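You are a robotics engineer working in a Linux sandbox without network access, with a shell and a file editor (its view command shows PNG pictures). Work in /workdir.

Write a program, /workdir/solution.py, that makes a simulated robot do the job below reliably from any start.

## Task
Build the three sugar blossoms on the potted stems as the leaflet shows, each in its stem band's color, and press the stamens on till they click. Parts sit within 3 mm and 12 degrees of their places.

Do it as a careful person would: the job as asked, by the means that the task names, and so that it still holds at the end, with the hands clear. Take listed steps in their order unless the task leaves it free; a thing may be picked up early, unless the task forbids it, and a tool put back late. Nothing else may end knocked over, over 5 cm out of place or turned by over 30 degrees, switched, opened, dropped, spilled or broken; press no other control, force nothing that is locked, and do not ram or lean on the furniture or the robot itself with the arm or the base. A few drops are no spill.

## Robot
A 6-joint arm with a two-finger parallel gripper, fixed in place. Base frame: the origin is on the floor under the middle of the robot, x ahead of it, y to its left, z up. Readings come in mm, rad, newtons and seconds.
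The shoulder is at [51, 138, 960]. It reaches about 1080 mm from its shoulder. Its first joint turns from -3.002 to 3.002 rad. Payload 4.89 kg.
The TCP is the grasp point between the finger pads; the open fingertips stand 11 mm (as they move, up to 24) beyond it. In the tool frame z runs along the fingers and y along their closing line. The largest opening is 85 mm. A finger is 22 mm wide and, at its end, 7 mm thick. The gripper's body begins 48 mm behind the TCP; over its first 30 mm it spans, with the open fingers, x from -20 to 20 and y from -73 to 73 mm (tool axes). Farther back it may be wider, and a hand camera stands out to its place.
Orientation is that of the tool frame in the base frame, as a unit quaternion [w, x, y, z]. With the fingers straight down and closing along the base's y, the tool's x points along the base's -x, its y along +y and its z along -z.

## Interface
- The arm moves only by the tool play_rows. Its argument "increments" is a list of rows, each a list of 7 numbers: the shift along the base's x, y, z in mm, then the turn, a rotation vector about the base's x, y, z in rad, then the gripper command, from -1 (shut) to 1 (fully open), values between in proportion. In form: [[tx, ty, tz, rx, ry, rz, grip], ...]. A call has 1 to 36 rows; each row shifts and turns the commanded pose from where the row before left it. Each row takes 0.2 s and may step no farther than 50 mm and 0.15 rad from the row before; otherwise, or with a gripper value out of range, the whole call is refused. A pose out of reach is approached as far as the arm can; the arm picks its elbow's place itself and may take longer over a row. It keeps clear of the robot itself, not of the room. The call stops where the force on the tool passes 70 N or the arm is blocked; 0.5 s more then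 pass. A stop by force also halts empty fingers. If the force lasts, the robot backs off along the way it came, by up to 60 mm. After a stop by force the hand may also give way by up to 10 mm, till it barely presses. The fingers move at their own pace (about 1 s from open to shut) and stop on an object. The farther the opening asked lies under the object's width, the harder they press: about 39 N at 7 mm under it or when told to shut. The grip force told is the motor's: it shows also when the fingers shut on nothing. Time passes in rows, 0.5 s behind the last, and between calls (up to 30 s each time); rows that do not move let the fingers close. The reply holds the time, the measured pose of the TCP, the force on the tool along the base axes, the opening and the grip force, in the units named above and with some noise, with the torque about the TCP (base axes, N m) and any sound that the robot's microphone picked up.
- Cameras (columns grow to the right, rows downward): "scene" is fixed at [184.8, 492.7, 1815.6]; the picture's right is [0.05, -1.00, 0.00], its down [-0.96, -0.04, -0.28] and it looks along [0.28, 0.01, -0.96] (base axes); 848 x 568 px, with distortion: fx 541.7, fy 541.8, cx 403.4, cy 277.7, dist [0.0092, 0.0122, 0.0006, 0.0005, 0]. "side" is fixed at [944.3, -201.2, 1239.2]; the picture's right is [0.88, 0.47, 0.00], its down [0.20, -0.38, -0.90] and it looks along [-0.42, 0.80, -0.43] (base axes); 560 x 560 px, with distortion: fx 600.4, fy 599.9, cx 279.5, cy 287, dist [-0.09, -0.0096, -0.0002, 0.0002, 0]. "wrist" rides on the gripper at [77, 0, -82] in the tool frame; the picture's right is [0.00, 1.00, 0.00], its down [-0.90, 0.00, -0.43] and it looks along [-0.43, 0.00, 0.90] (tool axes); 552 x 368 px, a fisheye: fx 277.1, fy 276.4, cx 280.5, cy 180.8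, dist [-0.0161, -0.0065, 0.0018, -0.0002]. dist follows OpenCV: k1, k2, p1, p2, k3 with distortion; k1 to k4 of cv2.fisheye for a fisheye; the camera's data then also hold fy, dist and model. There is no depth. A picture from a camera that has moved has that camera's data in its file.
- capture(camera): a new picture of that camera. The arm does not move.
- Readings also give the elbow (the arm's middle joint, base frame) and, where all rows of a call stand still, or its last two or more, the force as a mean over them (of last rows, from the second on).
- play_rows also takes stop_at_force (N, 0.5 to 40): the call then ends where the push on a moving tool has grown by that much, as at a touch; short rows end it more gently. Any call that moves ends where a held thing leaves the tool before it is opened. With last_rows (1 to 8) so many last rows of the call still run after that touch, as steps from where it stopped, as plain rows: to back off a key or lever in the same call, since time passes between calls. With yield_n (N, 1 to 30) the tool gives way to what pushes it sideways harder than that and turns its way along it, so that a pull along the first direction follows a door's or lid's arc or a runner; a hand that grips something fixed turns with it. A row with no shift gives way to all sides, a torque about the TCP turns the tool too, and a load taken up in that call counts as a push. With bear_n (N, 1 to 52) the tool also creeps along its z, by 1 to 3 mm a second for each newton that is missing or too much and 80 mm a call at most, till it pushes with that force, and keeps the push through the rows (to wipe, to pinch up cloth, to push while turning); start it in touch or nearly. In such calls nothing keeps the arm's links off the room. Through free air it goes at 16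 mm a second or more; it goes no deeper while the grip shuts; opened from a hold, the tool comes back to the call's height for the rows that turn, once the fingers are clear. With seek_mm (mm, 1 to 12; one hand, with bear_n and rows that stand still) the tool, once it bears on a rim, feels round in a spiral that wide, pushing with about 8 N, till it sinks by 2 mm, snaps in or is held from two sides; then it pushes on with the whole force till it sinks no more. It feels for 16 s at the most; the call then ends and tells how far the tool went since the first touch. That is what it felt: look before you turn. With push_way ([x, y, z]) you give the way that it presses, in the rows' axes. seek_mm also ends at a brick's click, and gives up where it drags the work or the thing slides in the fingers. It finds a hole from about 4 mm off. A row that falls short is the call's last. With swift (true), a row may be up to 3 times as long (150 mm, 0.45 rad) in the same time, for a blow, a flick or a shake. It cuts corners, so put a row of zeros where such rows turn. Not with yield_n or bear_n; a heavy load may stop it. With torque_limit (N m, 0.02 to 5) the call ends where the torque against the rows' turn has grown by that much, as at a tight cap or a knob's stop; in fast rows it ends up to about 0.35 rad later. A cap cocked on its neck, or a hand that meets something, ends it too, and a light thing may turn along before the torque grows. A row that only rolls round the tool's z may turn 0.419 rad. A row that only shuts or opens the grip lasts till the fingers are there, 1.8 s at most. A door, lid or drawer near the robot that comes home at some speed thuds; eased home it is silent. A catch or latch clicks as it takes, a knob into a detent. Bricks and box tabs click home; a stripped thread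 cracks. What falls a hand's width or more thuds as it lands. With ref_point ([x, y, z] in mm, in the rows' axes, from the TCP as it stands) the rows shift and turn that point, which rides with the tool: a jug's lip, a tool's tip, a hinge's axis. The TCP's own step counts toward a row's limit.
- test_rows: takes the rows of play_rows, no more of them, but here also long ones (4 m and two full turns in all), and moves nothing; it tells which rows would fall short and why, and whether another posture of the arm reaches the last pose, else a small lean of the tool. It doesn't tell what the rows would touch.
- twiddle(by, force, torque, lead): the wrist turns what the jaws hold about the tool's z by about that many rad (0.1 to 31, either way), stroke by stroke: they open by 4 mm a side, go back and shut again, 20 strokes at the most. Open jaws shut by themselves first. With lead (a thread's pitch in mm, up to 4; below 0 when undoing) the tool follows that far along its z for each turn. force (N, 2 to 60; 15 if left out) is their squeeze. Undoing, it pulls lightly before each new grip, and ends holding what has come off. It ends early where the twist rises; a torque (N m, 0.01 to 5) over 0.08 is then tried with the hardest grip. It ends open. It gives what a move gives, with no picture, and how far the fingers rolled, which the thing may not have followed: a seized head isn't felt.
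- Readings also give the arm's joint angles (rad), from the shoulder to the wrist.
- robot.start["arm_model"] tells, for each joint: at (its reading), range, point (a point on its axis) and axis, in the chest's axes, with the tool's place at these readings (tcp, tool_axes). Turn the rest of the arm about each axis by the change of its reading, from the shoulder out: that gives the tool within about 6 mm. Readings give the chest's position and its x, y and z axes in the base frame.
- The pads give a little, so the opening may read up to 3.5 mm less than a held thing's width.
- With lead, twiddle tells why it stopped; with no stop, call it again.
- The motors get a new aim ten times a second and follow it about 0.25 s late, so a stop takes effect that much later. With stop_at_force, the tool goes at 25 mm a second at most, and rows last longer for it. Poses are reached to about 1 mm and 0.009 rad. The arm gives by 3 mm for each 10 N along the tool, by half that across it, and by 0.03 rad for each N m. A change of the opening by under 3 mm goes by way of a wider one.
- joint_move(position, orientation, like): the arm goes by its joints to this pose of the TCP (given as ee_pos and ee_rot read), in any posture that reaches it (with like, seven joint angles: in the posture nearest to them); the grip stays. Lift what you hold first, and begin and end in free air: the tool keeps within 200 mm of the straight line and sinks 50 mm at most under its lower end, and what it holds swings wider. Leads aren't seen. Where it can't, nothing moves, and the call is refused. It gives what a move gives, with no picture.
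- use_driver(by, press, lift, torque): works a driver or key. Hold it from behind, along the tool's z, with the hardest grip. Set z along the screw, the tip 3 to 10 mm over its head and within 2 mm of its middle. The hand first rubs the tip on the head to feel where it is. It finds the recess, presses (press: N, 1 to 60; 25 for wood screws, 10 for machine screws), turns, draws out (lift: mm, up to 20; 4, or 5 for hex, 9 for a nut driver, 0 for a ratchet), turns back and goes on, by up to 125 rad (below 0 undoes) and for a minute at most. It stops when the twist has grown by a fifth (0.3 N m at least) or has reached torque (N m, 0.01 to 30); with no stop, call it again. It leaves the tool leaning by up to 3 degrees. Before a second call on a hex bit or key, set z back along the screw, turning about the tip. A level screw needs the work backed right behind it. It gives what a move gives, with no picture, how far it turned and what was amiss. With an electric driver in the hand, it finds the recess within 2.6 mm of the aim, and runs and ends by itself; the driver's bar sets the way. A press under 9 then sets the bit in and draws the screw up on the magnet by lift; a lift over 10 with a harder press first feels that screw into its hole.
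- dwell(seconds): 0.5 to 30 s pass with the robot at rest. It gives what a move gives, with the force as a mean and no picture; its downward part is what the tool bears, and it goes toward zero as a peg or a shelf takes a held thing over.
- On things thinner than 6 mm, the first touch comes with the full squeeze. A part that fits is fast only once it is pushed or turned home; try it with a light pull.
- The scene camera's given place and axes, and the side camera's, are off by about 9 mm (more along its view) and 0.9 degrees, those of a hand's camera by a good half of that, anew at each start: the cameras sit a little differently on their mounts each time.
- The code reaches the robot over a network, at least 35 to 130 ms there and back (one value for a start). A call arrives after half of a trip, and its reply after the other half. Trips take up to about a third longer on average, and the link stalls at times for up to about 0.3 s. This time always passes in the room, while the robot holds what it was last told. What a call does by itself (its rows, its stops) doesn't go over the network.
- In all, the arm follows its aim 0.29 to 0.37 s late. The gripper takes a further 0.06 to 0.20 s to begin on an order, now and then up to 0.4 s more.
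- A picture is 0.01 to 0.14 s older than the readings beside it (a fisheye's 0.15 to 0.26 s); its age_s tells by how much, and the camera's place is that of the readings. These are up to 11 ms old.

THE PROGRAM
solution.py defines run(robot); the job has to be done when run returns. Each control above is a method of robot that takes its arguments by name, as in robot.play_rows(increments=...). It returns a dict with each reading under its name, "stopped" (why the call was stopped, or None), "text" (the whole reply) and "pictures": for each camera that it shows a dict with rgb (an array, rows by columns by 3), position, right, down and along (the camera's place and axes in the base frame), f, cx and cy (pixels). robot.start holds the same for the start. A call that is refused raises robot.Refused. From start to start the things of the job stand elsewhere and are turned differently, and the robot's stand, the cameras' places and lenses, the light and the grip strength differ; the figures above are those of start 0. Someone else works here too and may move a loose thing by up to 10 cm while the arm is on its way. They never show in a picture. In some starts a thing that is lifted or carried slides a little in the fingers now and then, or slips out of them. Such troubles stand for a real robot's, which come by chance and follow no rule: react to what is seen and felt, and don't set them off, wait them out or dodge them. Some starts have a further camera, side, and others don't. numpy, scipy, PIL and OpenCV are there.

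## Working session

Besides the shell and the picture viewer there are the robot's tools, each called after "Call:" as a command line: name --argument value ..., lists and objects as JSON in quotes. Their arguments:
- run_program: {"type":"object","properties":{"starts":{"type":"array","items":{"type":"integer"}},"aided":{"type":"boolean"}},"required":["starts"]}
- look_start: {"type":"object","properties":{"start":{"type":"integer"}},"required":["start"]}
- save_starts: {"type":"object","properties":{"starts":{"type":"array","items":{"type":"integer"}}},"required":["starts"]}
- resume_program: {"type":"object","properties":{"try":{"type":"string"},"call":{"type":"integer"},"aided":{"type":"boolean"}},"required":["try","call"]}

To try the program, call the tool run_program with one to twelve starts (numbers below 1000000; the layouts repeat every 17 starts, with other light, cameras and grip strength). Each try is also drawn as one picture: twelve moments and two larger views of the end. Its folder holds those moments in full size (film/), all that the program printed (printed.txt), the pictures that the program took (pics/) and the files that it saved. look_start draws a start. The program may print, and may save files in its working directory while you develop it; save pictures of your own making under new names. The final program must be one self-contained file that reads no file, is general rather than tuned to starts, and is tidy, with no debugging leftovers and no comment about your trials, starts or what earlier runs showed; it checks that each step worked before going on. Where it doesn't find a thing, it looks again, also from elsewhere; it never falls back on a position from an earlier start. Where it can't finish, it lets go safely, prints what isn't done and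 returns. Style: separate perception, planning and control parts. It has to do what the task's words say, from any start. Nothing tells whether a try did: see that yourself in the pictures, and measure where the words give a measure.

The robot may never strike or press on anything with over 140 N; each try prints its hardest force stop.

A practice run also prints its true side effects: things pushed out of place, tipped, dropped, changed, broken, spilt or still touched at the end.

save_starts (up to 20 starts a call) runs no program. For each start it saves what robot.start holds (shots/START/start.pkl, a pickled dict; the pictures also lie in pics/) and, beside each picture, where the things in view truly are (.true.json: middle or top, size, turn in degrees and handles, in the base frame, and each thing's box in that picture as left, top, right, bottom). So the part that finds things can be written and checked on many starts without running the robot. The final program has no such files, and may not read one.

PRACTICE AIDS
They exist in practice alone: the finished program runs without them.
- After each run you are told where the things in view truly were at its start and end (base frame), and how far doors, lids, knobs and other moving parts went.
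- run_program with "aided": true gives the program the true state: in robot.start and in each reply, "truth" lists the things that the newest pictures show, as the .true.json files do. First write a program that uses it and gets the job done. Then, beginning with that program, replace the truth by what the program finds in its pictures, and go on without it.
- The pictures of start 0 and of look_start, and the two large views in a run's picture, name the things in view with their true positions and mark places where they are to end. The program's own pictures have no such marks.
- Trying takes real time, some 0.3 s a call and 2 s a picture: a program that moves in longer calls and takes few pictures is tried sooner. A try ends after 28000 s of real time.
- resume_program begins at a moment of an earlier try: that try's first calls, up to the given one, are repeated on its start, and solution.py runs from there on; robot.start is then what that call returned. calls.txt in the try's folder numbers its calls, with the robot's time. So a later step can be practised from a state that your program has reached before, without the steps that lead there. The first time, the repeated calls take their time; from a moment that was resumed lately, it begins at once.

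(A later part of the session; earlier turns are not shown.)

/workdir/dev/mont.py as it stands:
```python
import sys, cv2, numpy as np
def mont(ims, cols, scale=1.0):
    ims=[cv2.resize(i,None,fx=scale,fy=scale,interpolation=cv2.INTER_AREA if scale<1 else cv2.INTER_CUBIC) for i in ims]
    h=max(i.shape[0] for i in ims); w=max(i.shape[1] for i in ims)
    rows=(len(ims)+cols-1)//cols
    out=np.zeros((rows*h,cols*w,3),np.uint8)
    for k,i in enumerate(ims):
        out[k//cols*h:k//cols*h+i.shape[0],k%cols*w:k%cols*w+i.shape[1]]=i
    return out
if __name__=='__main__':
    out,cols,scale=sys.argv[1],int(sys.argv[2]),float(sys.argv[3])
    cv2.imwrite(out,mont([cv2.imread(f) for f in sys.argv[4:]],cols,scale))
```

```bash
cd /workdir && cat src/30_plan.py src/40_arm.py
```

```text
# ======================================================================================
# Planning
# ======================================================================================

FINGERS_DOWN = np.diag([-1.0, 1.0, -1.0])
TRANSIT_HEIGHT = DESK_HEIGHT + 258      # hand and load pass over the finished blossoms
FULL_OPENING = 85.0
RELEASE_PLAY = 6.0


def tool_axes(yaw, pitch=0.0):
    """Fingers down, closing across the bearing yaw, with the camera behind them; pitch swings them forward."""
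    return turn("ZY", [yaw, -pitch]) @ FINGERS_DOWN


def tool_yaw(tool):
    return bearing(tool[:3, 1]) - 90


class Reach:
    """What the arm can reach in its present posture, from the joints' description."""

    def __init__(self, start):
        model, chest = start["arm_model"], np.array(start["chest position"], float)
        points, across = np.array(model["point"], float), np.array(model["axis"][1], float)
        self.shoulder = chest + points[0]

        def length(a, b):
            return np.linalg.norm(np.cross(points[a] - points[b], across))

        self.limit = length(3, 0) + length(4, 3) - 10
        self.offset = (points[5] - points[0]) @ across
        tool_z = np.array(model["tool_axes"], float)[2]
        self.wrist = np.linalg.norm(np.cross(points[6] - points[5], tool_z))
        self.hand = (np.array(model["tcp"]) - points[5]) @ tool_z

    def swing(self, tool):
        """The first joint's angle, and the wrist's centre relative to the shoulder."""
        centre = tool[:3, 3] - self.hand * tool[:3, 2] - self.shoulder
        return bearing(centre) - np.degrees(np.arcsin(min(self.offset / np.hypot(*centre[:2]), 1))), centre

    def spare(self, tool):
        """How much farther the arm could stretch."""
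        angle, centre = self.swing(tool)
        across = heading(angle + 90)
        stretch = centre - self.offset * across - self.wrist * unit(np.cross(tool[:3, 2], across))
        return self.limit - np.linalg.norm(stretch)

    def roll(self, tool):
        """About the last joint's angle."""
        return wrap(tool_yaw(tool) - self.swing(tool)[0])

    def allows(self, tool):
        return self.spare(tool) > 0 and abs(self.roll(tool)) < 160

    def pulled_in(self, tool):
        """The pose, drawn toward the robot as far as it takes to reach it."""
        for _ in range(8):
            if self.spare(tool) > -0.5:
                break
            tool = shifted(tool, self.spare(tool) * heading(self.swing(tool)[0]))
        return tool

    def path(self, start, end, step):
        """Poses on the straight way, pulled into reach, turning so that the last joint keeps off its stops."""
        yaws = [self.swing(tool)[0] + self.roll(tool) for tool in (start, end)]
        first, last = (make_pose(tool[:3, 3], turn("z", -yaw) @ tool[:3, :3]) for tool, yaw in zip((start, end), yaws))
        twist = twist_between(first, last)
        swing = np.radians(abs(yaws[1] - yaws[0])) + np.linalg.norm(twist[3:])
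        count = int(max(np.linalg.norm(twist[:3]) / step, swing / 0.13)) + 1
        poses = []
        for share in np.arange(1, count + 1) / count:
            pose = twisted(first, share * twist)
            pose[:3, :3] = turn("z", yaws[0] + share * (yaws[1] - yaws[0])) @ pose[:3, :3]
            poses.append(self.pulled_in(pose))
        return poses


def at_height(pose, height):
    return shifted(pose, (height - pose[2, 3]) * UP)


def clearance(tool, boxes, points):
    """The least distance between boxes on the tool and points in the room."""
    if not len(points):
        return np.inf
    local = carry(inverse(tool), points)[:, None]
    outside = np.maximum(np.maximum(boxes[:, 0] - local, local - boxes[:, 1]), 0)
    return np.sqrt(np.min(np.sum(outside ** 2, axis=-1)))


def width_of(kind):
    return kind.span[1] - kind.span[0]


def approach_opening(kind):
    return min(width_of(kind) + 12, FULL_OPENING)


def grip_on(kind, spin, flip, pitch):
    """The tool's pose in the part's frame, for one of the grips that its symmetry allows."""
    depth = kind.depth + 6 * abs(np.sin(np.radians(pitch)))
    touch = make_pose((0, sum(kind.span) / 2, kind.level), tool_axes(flip, pitch))
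    return upright((0, 0, 0), spin) @ touch @ make_pose((0, 0, depth - finger_reach(width_of(kind))))


def thinned(points, cell):
    return points[np.unique(np.round(points / cell), axis=0, return_index=True)[1]]


class Planner:
    """Chooses grips, the hand's pose on a stem and places to look from."""

    def __init__(self, scene, reach):
        self.scene, self.reach = scene, reach

    def room(self, near, but=None):
        """Points on the pot, its stems and the parts round a place."""
        pot = self.scene.pot
        bends = [collar * np.c_[[0.3, 0.5, 0.7, 0.9, 1], [0.5, 0.7, 0.9, 1, 1], [0.58, 0.68, 0.75, 0.8, 0.85]]
                 for collar in COLLARS]
        clouds = [carry(pot.pose, np.concatenate([pot.body.cloud()] + bends))]
        clouds += [carry(part.pose, part.shape.cloud()) for part in self.scene.parts
                   if part is not but and part.local is not None]
        points = np.concatenate(clouds)
        return points[np.linalg.norm(points[:, :2] - near[:2], axis=1) < 190]

    def strain(self, tool, opening, points):
        """What it costs to come straight down to a pose; infinite where the arm can't."""
        if not self.reach.allows(tool):
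            return np.inf
        boxes = np.r_[finger_boxes(opening), HAND_BOXES]
        gap = min(clearance(shifted(tool, rise * UP), boxes, points) for rise in (0, 30, 70))
        if gap < 3:
            return np.inf
        outward = abs(wrap(tool_yaw(tool) - bearing(tool[:3, 3] - self.reach.shoulder)))
        return (outward / 70) ** 2 + (max(14 - gap, 0) / 5) ** 2 + (max(25 - self.reach.spare(tool), 0) / 25) ** 2

    def placings(self, part, stem, held, points):
        """The cost of putting a held part on its stem, for each of its spins."""
        seat = self.scene.seat(part.kind, stem)
        for spin in np.arange(0, 359, part.kind.period):
            tool = seat @ upright((0, 0, 0), spin) @ inverse(held)
            if self.reach.spare(at_height(tool, TRANSIT_HEIGHT)) > 0:
                yield self.strain(tool, width_of(part.kind) + RELEASE_PLAY, points), spin

    def round_stem(self, part, stem):
        """The obstacles round a stem, without that stem's own blossom."""
        axis = self.scene.collar(stem)[:3, 3]
        points = thinned(self.room(axis, part), 5)
        return points[(np.linalg.norm(points[:, :2] - axis[:2], axis=1) > 39) | (points[:, 2] < axis[2] - 30)]

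    def choose_grip(self, part, stem):
        """The tool's pose in the part's frame that suits both the pick and the stem, or None."""
        kind = part.kind
        here = self.round_stem(part, stem) if part.stand is self.scene.pot else thinned(self.room(part.pose[:3, 3], part), 4)
        there = self.round_stem(part, stem)
        best = np.inf, None
        for pitch in (0, 10, -10, 18, -18, 26, -26, 34, -34):
            lean = (pitch / (9 if kind in (SMALL_RING, STAMEN) else 13)) ** 2
            for flip in (0, 180) if lean < best[0] else ():
                placing = min(self.placings(part, stem, inverse(grip_on(kind, 0, flip, pitch)), there), default=(np.inf,))
                for spin in np.arange(0, 359, kind.period) if lean + placing[0] < best[0] else ():
                    grip = grip_on(kind, spin, flip, pitch)
                    cost = lean + placing[0] + self.strain(part.pose @ grip, approach_opening(kind), here)
                    if cost < best[0]:
                        best = cost, grip
        note("grip cost", best[0])
        return best[1]

    def choose_spin(self, part, stem, held):
        cost, spin = min(self.placings(part, stem, held, self.round_stem(part, stem)), default=(np.inf, None))
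        return spin if np.isfinite(cost) else None

    def release_rise(self, part, tool):
        """How far above the seated pose the fingers have to stay to open clear of the parts below."""
        points = self.room(tool[:3, 3], part)
        points = points[(points[:, 2] < tool[2, 3]) & (np.linalg.norm(points - tool[:3, 3], axis=1) < 70)]
        boxes = finger_boxes(width_of(part.kind) + RELEASE_PLAY)
        boxes = np.r_[boxes, finger_boxes(width_of(part.kind))]
        return next((rise for rise in np.arange(0.8, 9) if clearance(shifted(tool, rise * UP), boxes, points) > 1.2), 9)

    def viewpoint(self, camera, targets, yaw, side, height, pitches):
        """A pose of the tool at the given height from which its camera sees the targets, a little from one side."""
        best = -np.inf, None
        middle = targets.mean(axis=0)
        for rank, (pitch, ahead, across) in enumerate(itertools.product(pitches, (10, -15, 35), (55, 75))):
            place = middle + ahead * heading(yaw) + side * across * heading(yaw + 90)
            tool = self.reach.pulled_in(make_pose((*place[:2], height), tool_axes(yaw, pitch)))
            seen = camera.sees(carry(inverse(tool), targets)).mean()
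            worth = 10 * seen - 0.05 * rank - np.linalg.norm(tool[:2, 3] - place[:2]) / 25
            if worth > best[0] and abs(self.reach.roll(tool)) < 168:
                best = worth, tool
        return best[1]

    def overview(self, mount, target, yaw, pitch, distance):
        """A pose of the tool, high enough to travel, whose camera faces the target."""
        camera = make_pose(axes=tool_axes(yaw, pitch)) @ mount
        back = max(distance, (TRANSIT_HEIGHT + camera[2, 3] - target[2]) / max(-camera[2, 2], 0.3))
        return self.reach.pulled_in(make_pose(target - back * camera[:3, 2] - camera[:3, 3], tool_axes(yaw, pitch)))


# ======================================================================================
# Control
# ======================================================================================

FAST, SLOW, CREEP = 36.0, 8.0, 2.5      # mm a row


class Setback(Exception):
    """A step did not work; the job looks again and repeats it."""


class Unfinished(Exception):
    """The job cannot go on."""


class Arm:
    """Moves the tool to poses, and keeps track of the pose that was last commanded."""

    def __init__(self, robot):
        self.robot, self.reading = robot, robot.start
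        self.reach = Reach(robot.start)
        self.bias = np.zeros(3)         # of the reported position, against the hand camera's
        self.aim = self.reported
        self.grip = float(np.clip(2 * self.opening / FULL_OPENING - 1, -1, 1))
        self.clicks = 0

    @property
    def reported(self):
        w, x, y, z = self.reading["ee_rot"]
        return make_pose(self.reading["ee_pos"], Rotation.from_quat([x, y, z, w]).as_matrix())

    @property
    def pose(self):
        return shifted(self.reported, -self.bias)

    @property
    def goal(self):
        return shifted(self.aim, -self.bias)

    @property
    def opening(self):
        return self.reading["grip_width"]

    @property
    def force(self):
        mean = re.search(r"mean force: \[(.*?)\]", self.reading["text"])
        return np.array(mean.group(1).split(",") if mean else self.reading["wrist_force"], float)

    def play(self, poses, rest=0, **options):
        """Runs through the poses, then rests for some rows. Returns why it stopped early, or None."""
        aims = [self.aim] + [shifted(pose, self.bias) for pose in poses]
        twists = []
        for twist in map(twist_between, aims, aims[1:]):
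            pieces = int(max(np.linalg.norm(twist[:3]) / 48, np.linalg.norm(twist[3:]) / 0.145)) + 1
            twists += [twist / pieces] * pieces
        twists += [np.zeros(6)] * rest
        for first in range(0, len(twists), 36):
            block = twists[first:first + 36]
            self.reading = self.robot.play_rows(increments=[[*map(float, twist), self.grip] for twist in block], **options)
            self.clicks += bool(re.search("snap|click", str(self.reading.get("heard"))))
            self.aim = functools.reduce(twisted, block, self.aim)
            if self.reading["stopped"] or np.linalg.norm(self.aim[:3, 3] - self.reported[:3, 3]) > 12:
                self.aim = self.reported
                return self.reading["stopped"] or "it fell short"
        return None

    def move(self, tool, step=FAST, rest=0, **options):
        return self.play(self.reach.path(self.goal, tool, step), rest, **options)

    def shift(self, shift, step=SLOW, rest=0, **options):
        return self.move(shifted(self.goal, shift), step, rest, **options)

    def go(self, tool, step=FAST, rest=0):
        """A move through free air."""
        stopped = self.move(tool, step, rest)
        if stopped:
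            raise Setback(f"a move was cut short: {stopped}")

    def rise(self):
        if self.goal[2, 3] < TRANSIT_HEIGHT - 4:
            self.go(at_height(self.goal, TRANSIT_HEIGHT))

    def travel(self, tool, rest=0):
        """Goes up, across and down."""
        self.rise()
        if tool[2, 3] < TRANSIT_HEIGHT - 4:
            self.go(at_height(tool, TRANSIT_HEIGHT))
        self.go(tool, rest=rest)

    def align(self, tool, tolerance=0.55, tries=5):
        """Corrects the command till the measured position is on the pose; the arm moves in steps of about 1 mm."""
        for _ in range(tries):
            error = tool[:3, 3] - self.pose[:3, 3]
            off = np.abs(error) > (tolerance, tolerance, 0.9)
            if not off.any():
                break
            self.shift(0.8 * error * off)

    def ask_opening(self, opening):
        self.grip = float(np.clip(2 * opening / FULL_OPENING - 1, -1, 1))

    def set_opening(self, opening):
        self.ask_opening(opening)
        self.play([], rest=3)


class Camera:
    """The hand camera: takes views and knows how it sits on the tool."""

    def __init__(self, robot, arm):
        self.robot, self.arm = robot, arm
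        self.sample = View(robot.start["pictures"]["wrist"])
        self.given_mount = make_pose((76.9, 0.06, -81.6), turn("ZX", [90, -25.485]))
        self.correction = np.eye(4)
        self.cast = np.zeros(2)
        self.biases = []

    @property
    def mount(self):
        return self.given_mount @ self.correction

    def take(self, load=NO_FACES):
        """A view from where the hand rests; load holds the faces of what it carries, in the tool's frame."""
        view = View(self.robot.capture(camera="wrist")["pictures"]["wrist"])
        view.tool = view.given_pose @ inverse(self.given_mount)
        view.opening, view.cast = self.arm.opening, self.cast
        view.obstacles = carry(view.tool, np.r_[finger_faces(view.opening), load])
        self.biases.append(self.arm.reported[:3, 3] - view.tool[:3, 3])
        self.arm.bias = np.mean(self.biases, axis=0)
        view.pose = shifted(view.tool, (self.arm.pose[:3, 3] - view.tool[:3, 3]) / 2) @ self.mount
        return view

    def on_tool(self, view=None, load=NO_FACES):
        """A view in the tool's frame."""
        opening = view.opening if view else self.arm.opening
        return (view or self.sample).placed(self.mount, np.r_[finger_faces(opening), load])
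```

```bash
cd /workdir && cat src/50_job.py dev/build.py dev/lib.py; ls dev runs
```

```text
# ======================================================================================
# The job
# ======================================================================================

class Job:
    def __init__(self, robot):
        self.robot = robot
        self.arm = Arm(robot)
        self.camera = Camera(robot, self.arm)
        self.scene = Scene()
        self.planner = Planner(self.scene, self.arm.reach)
        self.part, self.held = None, None       # what the hand holds, and its pose in the tool's frame
        self.done = []

    # ---- looking ---------------------------------------------------------------------

    @property
    def load(self):
        return carry(self.held, self.part.shape.faces) if self.part else NO_FACES

    def look(self, tool):
        self.arm.go(tool, rest=2)
        return self.camera.take(self.load)

    def look_round(self, target, angles, distance):
        """Views of a target from several (yaw off the robot's line of sight, pitch)."""
        self.arm.rise()
        outward = bearing(target - self.arm.reach.shoulder)
        return [self.look(self.planner.overview(self.camera.mount, target, outward + yaw, pitch, distance))
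                for yaw, pitch in angles]

    def sweep(self):
        """Yields views of the desk round the robot, each with the middle of what it shows."""
        shoulder = self.arm.reach.shoulder
        first = bearing(self.arm.pose[:3, 3] - shoulder)
        for angle in first + np.array([0, 35, 70, 105, -35, -70]):
            target = np.r_[shoulder[:2], DESK_HEIGHT] + 780 * heading(angle)
            yield self.look_round(target, [(0, 12)], 450)[0], target

    def spot_pot(self):
        """Yields places where the pot seems to stand: from the fixed camera first, then from the hand's."""
        fixed = View(self.robot.start["pictures"]["scene"])
        below = fixed.point_at([fixed.centre], DESK_HEIGHT)[0]
        for view, middle in itertools.chain([(fixed, below)], self.sweep()):
            score, pose = find_by_colour(bowl_shape(), [view], middle, 700, 4.0, [0])
            note("spot", score, pose[:3, 3])
            if score > 0.4 and np.linalg.norm(pose[:2, 3] - self.arm.reach.shoulder[:2]) < 1100:
                yield pose[:3, 3]

    def survey(self):
        """Finds the pot and the boards, calibrates the hand camera and reads the colours."""
        scene = self.scene
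        for place in self.spot_pot():
            views = self.look_round(place + 120 * UP, [(0, 8), (-50, 22), (-100, 5), (0, -18), (100, 5), (50, 22)], 230)
            views += self.look_round(place, [(35, 10), (-35, 10)], 430)
            correction = calibrate_mount(views)
            if correction is None:
                continue
            self.camera.correction = correction
            note("mount", twist_between(np.eye(4), correction) * [1, 1, 1, 1e3, 1e3, 1e3])
            for view in views:
                view.pose = view.given_pose @ correction
            if scene.discover(scene.pot, views[:6], place, 140):
                break
        else:
            raise Unfinished("the pot was not found")
        scene.read_band_colours(views[:6])
        for board in scene.boards:
            if not (scene.discover(board, views[-2:], place, 520)
                    or any(scene.discover(board, [view], middle, 520) for view, middle in self.sweep())):
                raise Unfinished(f"the {board.name} was not found")
            if board is scene.boards[1]:
                scene.read_ring_colours(views)
        note("bands", scene.bands, [part.colour for part in scene.parts[9:]])

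    def track(self, stand, views):
        """Finds a stand again, from elsewhere if need be. Returns how far it has moved."""
        before = stand.pose
        if not self.scene.track(stand, views):
            views = self.look_round(before[:3, 3], [(25, 8), (-25, 8)], 400)
            if not self.scene.track(stand, views):
                raise Setback(f"the {stand.name} is not to be seen")
            return np.inf
        return np.linalg.norm(stand.pose[:3, 3] - before[:3, 3]) + 1.5 * abs(wrap(yaw_of(stand.pose) - yaw_of(before)))

    def look_from_both_sides(self, targets, yaw, height, pitches):
        sight = self.camera.on_tool(load=self.load)
        tools = [self.planner.viewpoint(sight, targets, yaw, side, height, pitches) for side in (-1, 1)]
        tools.sort(key=lambda tool: np.linalg.norm(tool[:3, 3] - self.arm.goal[:3, 3]))
        return [self.look(tool) for tool in tools]

    # ---- handling --------------------------------------------------------------------

    def pick(self, part, stem):
        arm, kind = self.arm, part.kind
        grip = self.planner.choose_grip(part, stem)
        if grip is None:
            raise Setback(f"no grip suits the {part}")
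        arm.rise()
        arm.ask_opening(approach_opening(kind))
        above = self.look(at_height(part.pose @ grip, TRANSIT_HEIGHT))
        if self.track(part.stand, [above]) > 12:
            raise Setback(f"the {part.stand.name} has moved")
        tool = part.pose @ grip
        pitch = np.degrees(np.arcsin(tool[:3, 2] @ heading(tool_yaw(tool))))
        note("pick", part, "yaw", tool_yaw(tool), "pitch", pitch)
        views = self.look_from_both_sides(carry(part.pose, part.shape.edges[::6, 0]), tool_yaw(tool),
                                          part.pose[2, 3] + 78, [max(pitch, 0), pitch + 15])
        fit = self.scene.measure_part(part, views)
        if fit is None:
            raise Setback(f"the {part} is not on its pin")
        part.put(part.stand, fit.pose)
        tool = part.pose @ grip
        arm.go(shifted(tool, 22 * UP))
        arm.align(shifted(tool, 22 * UP), 0.8, 2)
        if arm.shift(-22 * UP, CREEP * 2, stop_at_force=6):
            raise Setback(f"the fingers met something above the {part}")
        arm.align(tool, 0.7, 3)
        arm.set_opening(width_of(kind) - 5)
        note("gripped", arm.opening, arm.reading["gripper_force"], arm.force, arm.pose[:3, 3] - tool[:3, 3])
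        held = inverse(arm.pose) @ part.pose
        held[1, 3] = inverse(grip)[1, 3]
        self.part, self.held = part, held
        part.stand = part.local = None
        arm.shift(14 * UP, CREEP * 2)
        self.check_grip()
        arm.rise()

    def check_grip(self):
        if abs(self.arm.opening - width_of(self.part.kind)) > 3 or self.arm.reading["gripper_force"] < 6:
            raise Unfinished(f"the {self.part} is not in the hand: {self.arm.opening}")

    def thread(self, stem):
        arm, part, scene = self.arm, self.part, self.scene
        spin = self.planner.choose_spin(part, stem, self.held)
        if spin is None:
            raise Unfinished("no way to the stem")
        yaw = tool_yaw(scene.seat(part.kind, stem) @ upright((0, 0, 0), spin) @ inverse(self.held))
        spindle = carry(scene.collar(stem), [(0, 0, z) for z in np.linspace(part.kind.seat, SPINDLE, 6)])
        arm.rise()
        views = self.look_from_both_sides(spindle, yaw, TRANSIT_HEIGHT, [20, 8, -8, 32])
        self.check_grip()
        if self.track(scene.pot, views) > 15:
            raise Setback("the pot has moved")
        self.held = measure_held(part, self.held, [self.camera.on_tool(view) for view in views]).pose
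        collar = scene.measure_spindle(stem, views)
        seated = collar @ upright(part.kind.seat * UP, spin) @ inverse(self.held)
        hover = shifted(seated, (SPINDLE - part.kind.seat + 2) * UP)
        arm.go(at_height(hover, TRANSIT_HEIGHT))
        arm.go(hover, SLOW * 2)
        arm.align(hover)
        for depth in (2, 3.5, 5, 6.5):
            arm.shift((hover[2, 3] - depth - arm.pose[2, 3]) * UP, rest=3)
            note("probe", arm.pose[:3, 3] - hover[:3, 3], arm.force)
            if arm.force[2] > 1.8:
                arm.shift(6 * UP)
                raise Setback(f"the {part} met the spindle's tip")
        rise = self.planner.release_rise(part, seated)
        stopped = arm.shift((seated[2, 3] + rise - arm.pose[2, 3]) * UP, CREEP, rest=2, stop_at_force=5)
        note("lowered", rise, arm.pose[:3, 3] - seated[:3, 3], arm.force, stopped)
        view = self.camera.take(self.load)
        scene.confirm(scene.pot, [view], scene.pot.pose, planar(4, 3))
        if part.kind is STAMEN:
            for _ in range(12):
                arm.shift(-UP, rest=3)
                note("press", arm.pose[:3, 3] - seated[:3, 3], arm.force, arm.clicks, arm.opening)
                if arm.force[2] > 5:
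                    break
            arm.shift(arm.force[2] * 0.3 * UP, rest=3)
        arm.set_opening(width_of(part.kind) + RELEASE_PLAY)
        part.put(scene.pot, scene.seat(part.kind, stem) @ upright((0, 0, 0), spin))
        self.part = None
        arm.shift((SPINDLE - part.kind.seat + 10) * UP, SLOW)
        arm.rise()
        view = self.look(self.planner.viewpoint(self.camera.on_tool(), carry(part.pose, part.shape.edges[::6, 0]), yaw, 1,
                                                TRANSIT_HEIGHT, [5, 20, -10]))
        self.track(scene.pot, [view])
        scene.measure_part(part, [view], 0.0)

    def mount(self, part, stem):
        for _ in range(6):
            try:
                if self.part is not part:
                    self.pick(part, stem)
                self.thread(stem)
                return
            except Setback as setback:
                print(f"Trying again: {setback}.")
        raise Unfinished(f"the {part} could not be put on")

    def build(self):
        self.survey()
        for kind in STEPS:
            for stem, band in enumerate(self.scene.bands):
                part = next(part for part in self.scene.parts if part.kind is kind and part.stand is not self.scene.pot
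                            and part.colour in (band, "green", "yellow"))
                self.mount(part, stem)
                print(f"The {part} is on the {band} stem.")


def run(robot):
    job = Job(robot)
    try:
        job.build()
    except (Unfinished, Setback) as problem:
        print(f"Not finished: {problem}.")
import glob,sys,re,ast
src=''.join(open(f).read() for f in sorted(glob.glob('/workdir/src/*.py')))
if 'final' in sys.argv:
    lines=src.split('\n'); drop=set()
    for n in ast.walk(ast.parse(src)):
        if isinstance(n,ast.Expr) and isinstance(n.value,ast.Call) and getattr(n.value.func,'id','')=='note': drop|=set(range(n.lineno-1,n.end_lineno))
    src='\n'.join(l for i,l in enumerate(lines) if i not in drop)
else: src+=open('/workdir/dev/shim.py').read()
ast.parse(src); open('/workdir/solution.py','w').write(src); print(len(src.split('\n')),'lines')
import glob,pickle,sys,time,json
sys.path.insert(0,'/workdir/dev')
for _f in sorted(glob.glob('/workdir/src/*.py')): exec(compile(open(_f).read(),_f,'exec'))
from mont import mont
np.set_printoptions(precision=2,suppress=True,linewidth=200)
def _fmt(a):
    if isinstance(a,np.ndarray): return np.array2string(a,precision=2,suppress_small=True,max_line_width=300)
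    if isinstance(a,(float,np.floating)): return '%.2f'%a
    return str(a)
def note(*a): print(*map(_fmt,a))
NOM=make_pose((76.9,0.06,-81.6),turn("ZX",[90,-25.485]))
def V(path,x=None):
    p=pickle.load(open(path,'rb')); v=View(p); v.opening=p.get('width',85); v.tool=v.given_pose@inverse(NOM); v.obstacles=carry(v.tool,finger_faces(v.opening))
    if x is not None: v.pose=v.given_pose@twisted(np.eye(4),x)
    return v
def draw(v,items,centre=None,half=60,zoom=4,obst=NO_FACES):
    c=v.project(np.array(centre if centre is not None else items[0][1][:3,3]+[0,0,5.]))
    x0,y0=np.round(c-half).astype(int)
    im=cv2.copyMakeBorder(v.rgb,300,300,300,300,cv2.BORDER_CONSTANT)[max(y0+300,0):y0+300+2*half,max(x0+300,0):x0+300+2*half]
    if im.shape[:2]!=(2*half,2*half): return np.zeros((2*half*zoom,2*half*zoom,3),np.uint8)
    im=(np.clip(im/max(np.percentile(im,99),20),0,1)**0.7*255).astype(np.uint8)[:,:,::-1]
    im=cv2.resize(im,None,fx=zoom,fy=zoom,interpolation=cv2.INTER_CUBIC)
    for sh,pose in items:
        pr=probe_edges(v,sh,pose,obst,3)
        if pr is None: continue
        votes,off=edge_match(pr,np.zeros(len(pr.points)),0.7)
        for p,w in zip(pr.pixels,votes):
            q=((p-[x0,y0]+.5)*zoom-.5)*16
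            cv2.circle(im,(int(q[0]),int(q[1])),14,(0,int(255*min(1,w*2.5)),255),-1,cv2.LINE_AA,4)
    return im
def fat(r):
    r=dict(r)
    if r.get('pictures'): r['pictures']={k:dict(p,rgb=cv2.imdecode(p['rgb'],1)) for k,p in r['pictures'].items()}
    return r
import re as _re
class Run:
    def __init__(s,name):
        s.L=pickle.load(open(f'/workdir/runs/{name}/log.pkl','rb')); s.notes=open(f'/workdir/runs/{name}/notes.txt').read()
        m=_re.findall(r'mount \[(.*?)\]',s.notes); s.corr=twisted(np.eye(4),np.array(m[-1].split(),float)/[1,1,1,1e3,1e3,1e3]) if m else np.eye(4)
    def reading(s,i): return next(r for n,k,r in s.L[i::-1] if n!='capture')
    def view(s,i,cam='wrist'):
        v=View(fat(s.L[i][2])['pictures'][cam]); v.opening=s.reading(i)['grip_width']; v.tool=v.given_pose@inverse(NOM)
        v.obstacles=carry(v.tool,finger_faces(v.opening)); v.pose=v.given_pose@s.corr; return v
    def on_tool(s,i):
        v=s.view(i); return v.placed(NOM@s.corr,finger_faces(v.opening))
    def truth(s,i): return s.L[i][2].get('truth',[])
    def captures(s): return [i for i,c in enumerate(s.L) if c[0]=='capture']
def sheet(ims,cols,path):
    h=max(i.shape[0] for i in ims); w=max(i.shape[1] for i in ims)
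    ims=[cv2.copyMakeBorder(i,0,h-i.shape[0],0,w-i.shape[1],cv2.BORDER_CONSTANT) for i in ims]
    ims+=[np.zeros_like(ims[0])]*(-len(ims)%cols)
    cv2.imwrite(path,np.vstack([np.hstack(ims[k:k+cols]) for k in range(0,len(ims),cols)]))
def true_scene(i):
    s=pickle.load(open(f'/workdir/shots/{i}/start.pkl','rb')); R=Reach(s)
    t=json.load(open(glob.glob(f'/workdir/shots/{i}/pics/*scene.true.json')[0])); t=t if isinstance(t,list) else t['things']
    sc=Scene(); pot=t[0]; sc.pot.pose=upright((*pot['centre'][:2],750),pot['yaw'])@upright((0,3.5,0))@upright((0,-3.5,0))
    lv=[x for x in t if x['name']=='leaf pair']; lr=[x for x in t if x['name'].startswith('large')]
    for b,xs in zip(sc.boards,(lv,lr)):
        b.pose=upright((*np.mean([x['centre'] for x in xs],axis=0)[:2],750),xs[0]['yaw'])@upright((0,-42,0))
    sc.bands=PETAL_COLOURS
    return sc,R
KINDS={'leaf pair':LEAVES,'calyx':CALYX,'large petal ring':LARGE_RING,'small petal ring':SMALL_RING,'stamen':STAMEN}
CENTRE={LEAVES:(0,0,3),CALYX:(0,1.35,6),LARGE_RING:(0,0.75,7),SMALL_RING:(0,-0.35,7),STAMEN:(0,0,9)}
dev:
base.py
build.py
calib.py
cam.py
events.py
heldlog.py
kin.py
lib.py
m1.png
m2.png
m3.png
meas.py
mont.py
rect.py
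shapefit.py
shapes.pkl
shim.py
x0.npy
x4.npy
x6.npy

runs:
002_start0
003_start0
004_start0
005_start0
006_start0
007_start0
008_start6
009_start4
010_start0
011_start1
011_start2
011_start3
011_start4
011_start5
011_start6
011_start7
011_start8
```

```bash
cd /workdir && cat dev/shim.py dev/events.py dev/heldlog.py; cat runs/011_start3/printed.txt | head -40; sed -n 1,80p runs/011_start3/notes.txt; ls runs/011_start3; tail -5 runs/011_start3/calls.txt
```

```text
# ---- development logging ----
import pickle as _pk, time as _time
_LOG=[]; _OUT=open('notes.txt','w'); _T=[0.0]
def _fmt(a):
    if isinstance(a,np.ndarray): return np.array2string(a,precision=2,suppress_small=True,max_line_width=300)
    if isinstance(a,(float,np.floating)): return '%.2f'%a
    return str(a)
def note(*a):
    _OUT.write('%d t%.0f '%(len(_LOG)-1,_T[0])+' '.join(map(_fmt,a))+'\n'); _OUT.flush()
_print=print
def print(*a):
    note('>>',*a)
    if 'is on the' not in str(a[0]): _print(*a)
_SKIP=('time_s','ee_pos','ee_rot','wrist_force','moment','grip_width','gripper_force','joint angles','elbow','chest position','chest axes',"joints allow a turn about the tool's z of",'mean force','taken')
def _slim(r):
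    r=dict(r)
    if r.get('pictures'): r['pictures']={k:dict(p,rgb=cv2.imencode('.png',p['rgb'])[1]) for k,p in r['pictures'].items()}
    return r
class _Spy:
    def __init__(s,r): s.r=r; s.start=r.start; s.Refused=r.Refused; _LOG.append(('start',{},_slim(r.start)))
    def __getattr__(s,n):
        def f(**k):
            r=getattr(s.r,n)(**k); _LOG.append((n,k,_slim(r))); _T[0]=r.get('time_s',_T[0])
            x=[l for l in r['text'].split('\n') if l.split(':')[0] not in _SKIP and l.strip()]
            if n!='capture' and x: note('!!',n,x,r.get('ee_pos'),r.get('grip_width'))
            return r
        return f
_run=run
def run(robot):
    t=_time.time()
    try: _run(_Spy(robot))
    finally:
        _pk.dump(_LOG,open('log.pkl','wb')); _print('real %.0f s, cpu %.0f s, %d pictures'%(_time.time()-t,_time.process_time(),sum(c[0]=='capture' for c in _LOG)))
import pickle,sys,numpy as np
def wrap(a,p=360): return (a+p/2)%p-p/2
for run in sys.argv[1:]:
    L=pickle.load(open(f'runs/{run}/log.pkl','rb')); print('==',run,len(L))
    last={}
    for i,(n,k,r) in enumerate(L):
        T=r.get('truth')
        if not T: continue
        if n!='capture' and i: continue
        ee=np.array(L[i][2].get('ee_pos') or next(x[2]['ee_pos'] for x in L[i::-1] if x[2].get('ee_pos')))
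        for t in T:
            c=np.array(t['centre'])
            if np.linalg.norm(c-ee)<32: continue
            cands=[(np.linalg.norm(c-v[0]),key) for key,v in last.items() if key[0]==t['name']]
            d,key=min(cands,default=(1e9,None))
            if d>12: key=(t['name'],i,tuple(c)); 
            else:
                dy=wrap(t['yaw']-last[key][1])
                if d>2.5 or abs(dy)>2.5 or t['tilt']!=last[key][2]: print('  call',last[key][3],'->',i,t['name'],c,'moved %.0f turned %.0f tilt'%(d,dy),t['tilt'])
            if d>12 and i>16 and (t['name']=='potted stems' or c[2]<880 or t['tilt']): print('  call',i,'NEW',t['name'],c,t['yaw'],t['tilt'])
            last[key]=(c,t['yaw'],t['tilt'],i)
exec(open('/workdir/dev/lib.py').read())
for run in sys.argv[1:]:
    L=pickle.load(open(f'runs/{run}/log.pkl','rb')); print('==',run,len(L)); out=[]; T=None; last=None
    for i,(n,k,r) in enumerate(L):
        if n!='capture':
            w,x,y,z=r['ee_rot']; T=make_pose(r['ee_pos'],Rotation.from_quat([x,y,z,w]).as_matrix()); gw=r['grip_width']; gf=r['gripper_force']; tt=r['time_s']
            if gf<5 and out: print(' | '.join(out)); out=[]; last=None
            continue
        if gf<5 or T[2,3]<990: continue
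        t=min(r['truth'],key=lambda t:np.linalg.norm(np.array(t['centre'])-T[:3,3]),default=None)
        if t is None: continue
        p=carry(inverse(T),t['centre'])
        s='%d %s %s yaw %.0f tilt %d/%d w%.1f'%(i,t['name'][:5],np.round(p,0),wrap(t['yaw']-tool_yaw(T),36),t['tilt'],180-tilt_of(T),gw)
        if '-v' in run or last is None or np.linalg.norm(p-last[0])>1.8 or abs(gw-last[1])>0.4: out.append(s)
        last=p,gw
Trying again: the green leaf pair met the spindle's tip.
Trying again: the purple small ring met the spindle's tip.
Trying again: the purple small ring met the spindle's tip.
real 623 s, cpu 20 s, 119 pictures
0 t0 spot 0.72 [507.48 569.48 750.  ]
16 t27 mount [-0.28  9.12  3.22 -8.46 -0.38 11.8 ]
16 t27 discover pot 0.59 [517.98 571.98 750.  ] 18.00
16 t27 confirm pot edge 0.27 2133.47 colour 0.65 1.00 [519.03 573.43 749.6 ] 18.40
16 t27 discover board of greens 0.65 [648.98 350.98 750.  ] -51.00
16 t27 confirm board of greens edge 0.40 572.84 colour 0.76 1.00 [651.04 351.19 748.69] -50.34
16 t27 discover board of petals 0.69 [235.48 808.48 750.  ] -52.00
16 t27 confirm board of petals edge 0.47 274.71 colour 0.87 0.83 [236.31 803.99 749.75] -52.12
16 t27 bands ('purple', 'pink', 'white') ['purple', 'white', 'pink', 'pink', 'purple', 'white']
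16 t27 grip cost 1.79
18 t34 confirm board of greens edge 0.44 406.21 colour 0.75 1.00 [651.21 350.02 748.71] -50.33
18 t34 pick green leaf pair yaw -50.33 pitch 0.00
22 t38 part green leaf pair edge 0.55 269.05 colour 0.81 1.00 moved [-0.03  0.49  1.17] -0.06 [0.55 0.19 0.2  0.2  0.17 0.17 0.18 0.19 0.19]
28 t46 gripped 74.30 15.50 [-0.03 -0.09  0.53] [-0.56 -0.37  0.43]
34 t54 confirm pot edge 0.33 254.25 colour 0.62 0.22 [519.84 571.94 749.63] 19.90
34 t54 held green leaf pair edge 0.28 292.48 colour 0.59 1.00 [-0.78  0.28 -0.02 -0.08  1.34 -0.49]
34 t54 spindle 0 edge 0.49 145.72 moved [-0.01  0.    0.51] [0.07 0.06 0.17]
40 t62 probe [ 0.02 -0.69 -1.41] [-0.13  0.35 -0.19]
41 t63 probe [-0.48 -0.29 -3.71] [1.5  1.18 1.49]
42 t65 probe [-0.08 -0.29 -4.61] [1.11 0.9  1.25]
43 t66 probe [ 0.12 -0.59 -4.91] [2.77 1.93 2.95]
44 t67 >> Trying again: the green leaf pair met the spindle's tip.
49 t72 confirm pot edge 0.35 256.52 colour 0.61 0.22 [519.84 571.49 749.65] 19.81
49 t72 held green leaf pair edge 0.27 292.45 colour 0.54 1.00 [-0.    0.   -0.02 -0.17 -0.11 -0.1 ]
49 t72 spindle 0 edge 0.50 147.84 moved [-0.   -0.    0.37] [0.07 0.06 0.17]
55 t79 probe [ 1.07 -0.51 -1.65] [ 0.16 -0.23 -0.08]
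56 t81 probe [ 1.17 -0.31 -3.65] [ 0.1   0.06 -0.01]
57 t82 probe [ 1.17 -0.51 -4.65] [ 0.21  0.07 -0.08]
58 t84 probe [ 0.37  0.29 -6.65] [ 0.59 -0.11  0.02]
59 t88 lowered 0.80 [ 0.17 -0.81  2.05] [2.08 0.91 1.09] None
60 t88 confirm pot edge 0.24 306.83 colour 0.66 0.53 [518.8  573.35 749.7 ] 17.55
65 t94 confirm pot edge 0.33 337.47 colour 0.82 0.59 [519.33 572.89 749.69] 17.69
65 t94 part green leaf pair edge 0.59 113.84 colour 0.92 0.95 moved [ 0.05 -0.23  0.17] 0.74 [0.59 0.59 0.18 0.16 0.17 0.15 0.15 0.19 0.19]
65 t94 >> The green leaf pair is on the purple stem.
65 t94 grip cost 1.60
67 t97 confirm board of greens edge 0.45 358.36 colour 0.78 1.00 [650.6  350.19 748.73] -50.33
67 t97 pick green leaf pair yaw -50.33 pitch 0.00
71 t102 part green leaf pair edge 0.52 270.30 colour 0.79 1.00 moved [0.26 0.78 1.45] 0.16 [0.52 0.52 0.2  0.19 0.19 0.18 0.18 0.2  0.2 ]
76 t108 gripped 73.90 16.30 [ 0.34 -0.03  0.21] [-0.28 -0.34  0.96]
82 t117 confirm pot edge 0.26 796.12 colour 0.62 0.82 [519.12 573.26 749.82] 17.54
82 t117 held green leaf pair edge 0.33 292.52 colour 0.50 1.00 [-0.63  0.37  0.02 -0.59  1.73  0.45]
82 t117 spindle 1 edge 0.47 166.49 moved [-0.18 -0.03  0.51] [0.07 0.05 0.14]
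86 t122 probe [ 0.66 -0.71 -1.59] [ 0.08 -0.02 -0.01]
87 t124 probe [ 0.66 -0.71 -3.69] [-0.11  0.15  0.03]
88 t125 probe [ 0.46 -0.51 -4.49] [-0.25  0.26  0.27]
89 t127 probe [ 0.56 -0.21 -6.59] [-0.13  1.26  0.46]
90 t130 lowered 0.80 [ 0.46 -0.81  1.01] [-0.14  2.61  3.06] None
91 t130 confirm pot edge 0.27 490.77 colour 0.65 0.75 [519.43 572.85 749.95] 17.86
96 t138 confirm pot edge 0.29 495.61 colour 0.77 0.78 [519.35 573.02 749.97] 17.78
96 t138 part green leaf pair edge 0.44 123.25 colour 0.81 0.95 moved [ 0.27 -0.43  0.53] -0.00 [0.44 0.18 0.14 0.13 0.15 0.15 0.15 0.12 0.38]
96 t138 >> The green leaf pair is on the pink stem.
96 t138 grip cost 1.42
98 t141 confirm board of greens edge 0.47 163.13 colour 0.73 0.64 [650.71 350.63 748.74] -50.36
98 t141 pick green leaf pair yaw -50.36 pitch 0.00
102 t146 part green leaf pair edge 0.47 268.22 colour 0.79 1.00 moved [0.3  0.47 1.43] 0.22 [0.47 0.17 0.17 0.16 0.15 0.15 0.15 0.16 0.16]
107 t152 gripped 74.30 16.30 [ 0.02 -0.36  0.2 ] [-0.08  0.16  0.19]
113 t161 confirm pot edge 0.21 801.88 colour 0.57 0.71 [519.29 572.97 750.13] 17.64
113 t161 held green leaf pair edge 0.30 292.53 colour 0.56 1.00 [-0.81  0.42 -0.04 -0.9   1.36  0.36]
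113 t161 spindle 2 edge 0.45 137.79 moved [-0.62 -0.52  0.41] [0.08 0.07 0.19]
117 t167 probe [-0.25 -0.07 -1.65] [ 0.14 -0.05  0.3 ]
118 t168 probe [-0.15  0.03 -3.45] [0.33 0.36 0.33]
119 t170 probe [ 0.25  0.13 -4.85] [1.05 1.03 0.47]
120 t171 probe [ 0.25  0.43 -6.75] [0.63 0.82 0.61]
121 t175 lowered 0.80 [-0.45 -0.57  1.65] [ 1.65  0.5  -0.22] None
122 t175 confirm pot edge 0.15 260.10 colour 0.24 0.33 [518.59 570.81 750.13] 16.88
127 t181 confirm pot edge 0.31 595.03 colour 0.76 0.92 [518.65 573.36 750.18] 19.10
127 t181 part green leaf pair edge 0.48 108.72 colour 0.85 0.95 moved [-0.47 -0.01  0.47] -1.29 [0.48 0.16 0.16 0.15 0.15 0.14 0.13 0.15 0.38]
127 t181 >> The green leaf pair is on the white stem.
127 t181 grip cost 0.73
129 t184 confirm board of greens edge 0.39 177.79 colour 0.81 0.74 [651.02 350.79 748.74] -50.41
129 t184 pick green calyx yaw -14.41 pitch 0.00
133 t188 part green calyx edge 0.52 224.52 colour 0.88 1.00 moved [-0.06  0.45  1.21] 0.09 [0.52 0.52 0.52 0.16 0.52 0.52]
139 t196 gripped 26.80 15.80 [-0.23  0.11 -0.12] [-0.6   0.23 -0.08]
145 t205 confirm pot edge 0.31 804.87 colour 0.81 0.53 [517.3  573.98 750.27] 19.08
145 t205 held green calyx edge 0.17 264.42 colour 0.17 1.00 [-0.41  0.17 -0.01  0.39  1.43  0.03]
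145 t205 spindle 0 edge 0.36 112.40 moved [ 0.53  0.06 -0.05] [0.09 0.08 0.22]
149 t210 probe [ 0.44 -0.24 -2.64] [0.07 0.03 0.1 ]
150 t212 probe [ 0.44 -0.34 -3.64] [ 0.12  0.03 -0.13]
151 t213 probe [ 0.24  0.06 -4.54] [-0.02  0.67  0.53]
152 t215 probe [ 0.44 -0.54 -6.74] [0.62 1.47 0.45]
calls.txt
film
film.png
log.pkl
notes.txt
pics
printed.txt
solution.py
560 741.9 s play_rows
561 743.2 s play_rows
562 744.4 s play_rows
563 745.9 s play_rows
564 745.9 s capture
```

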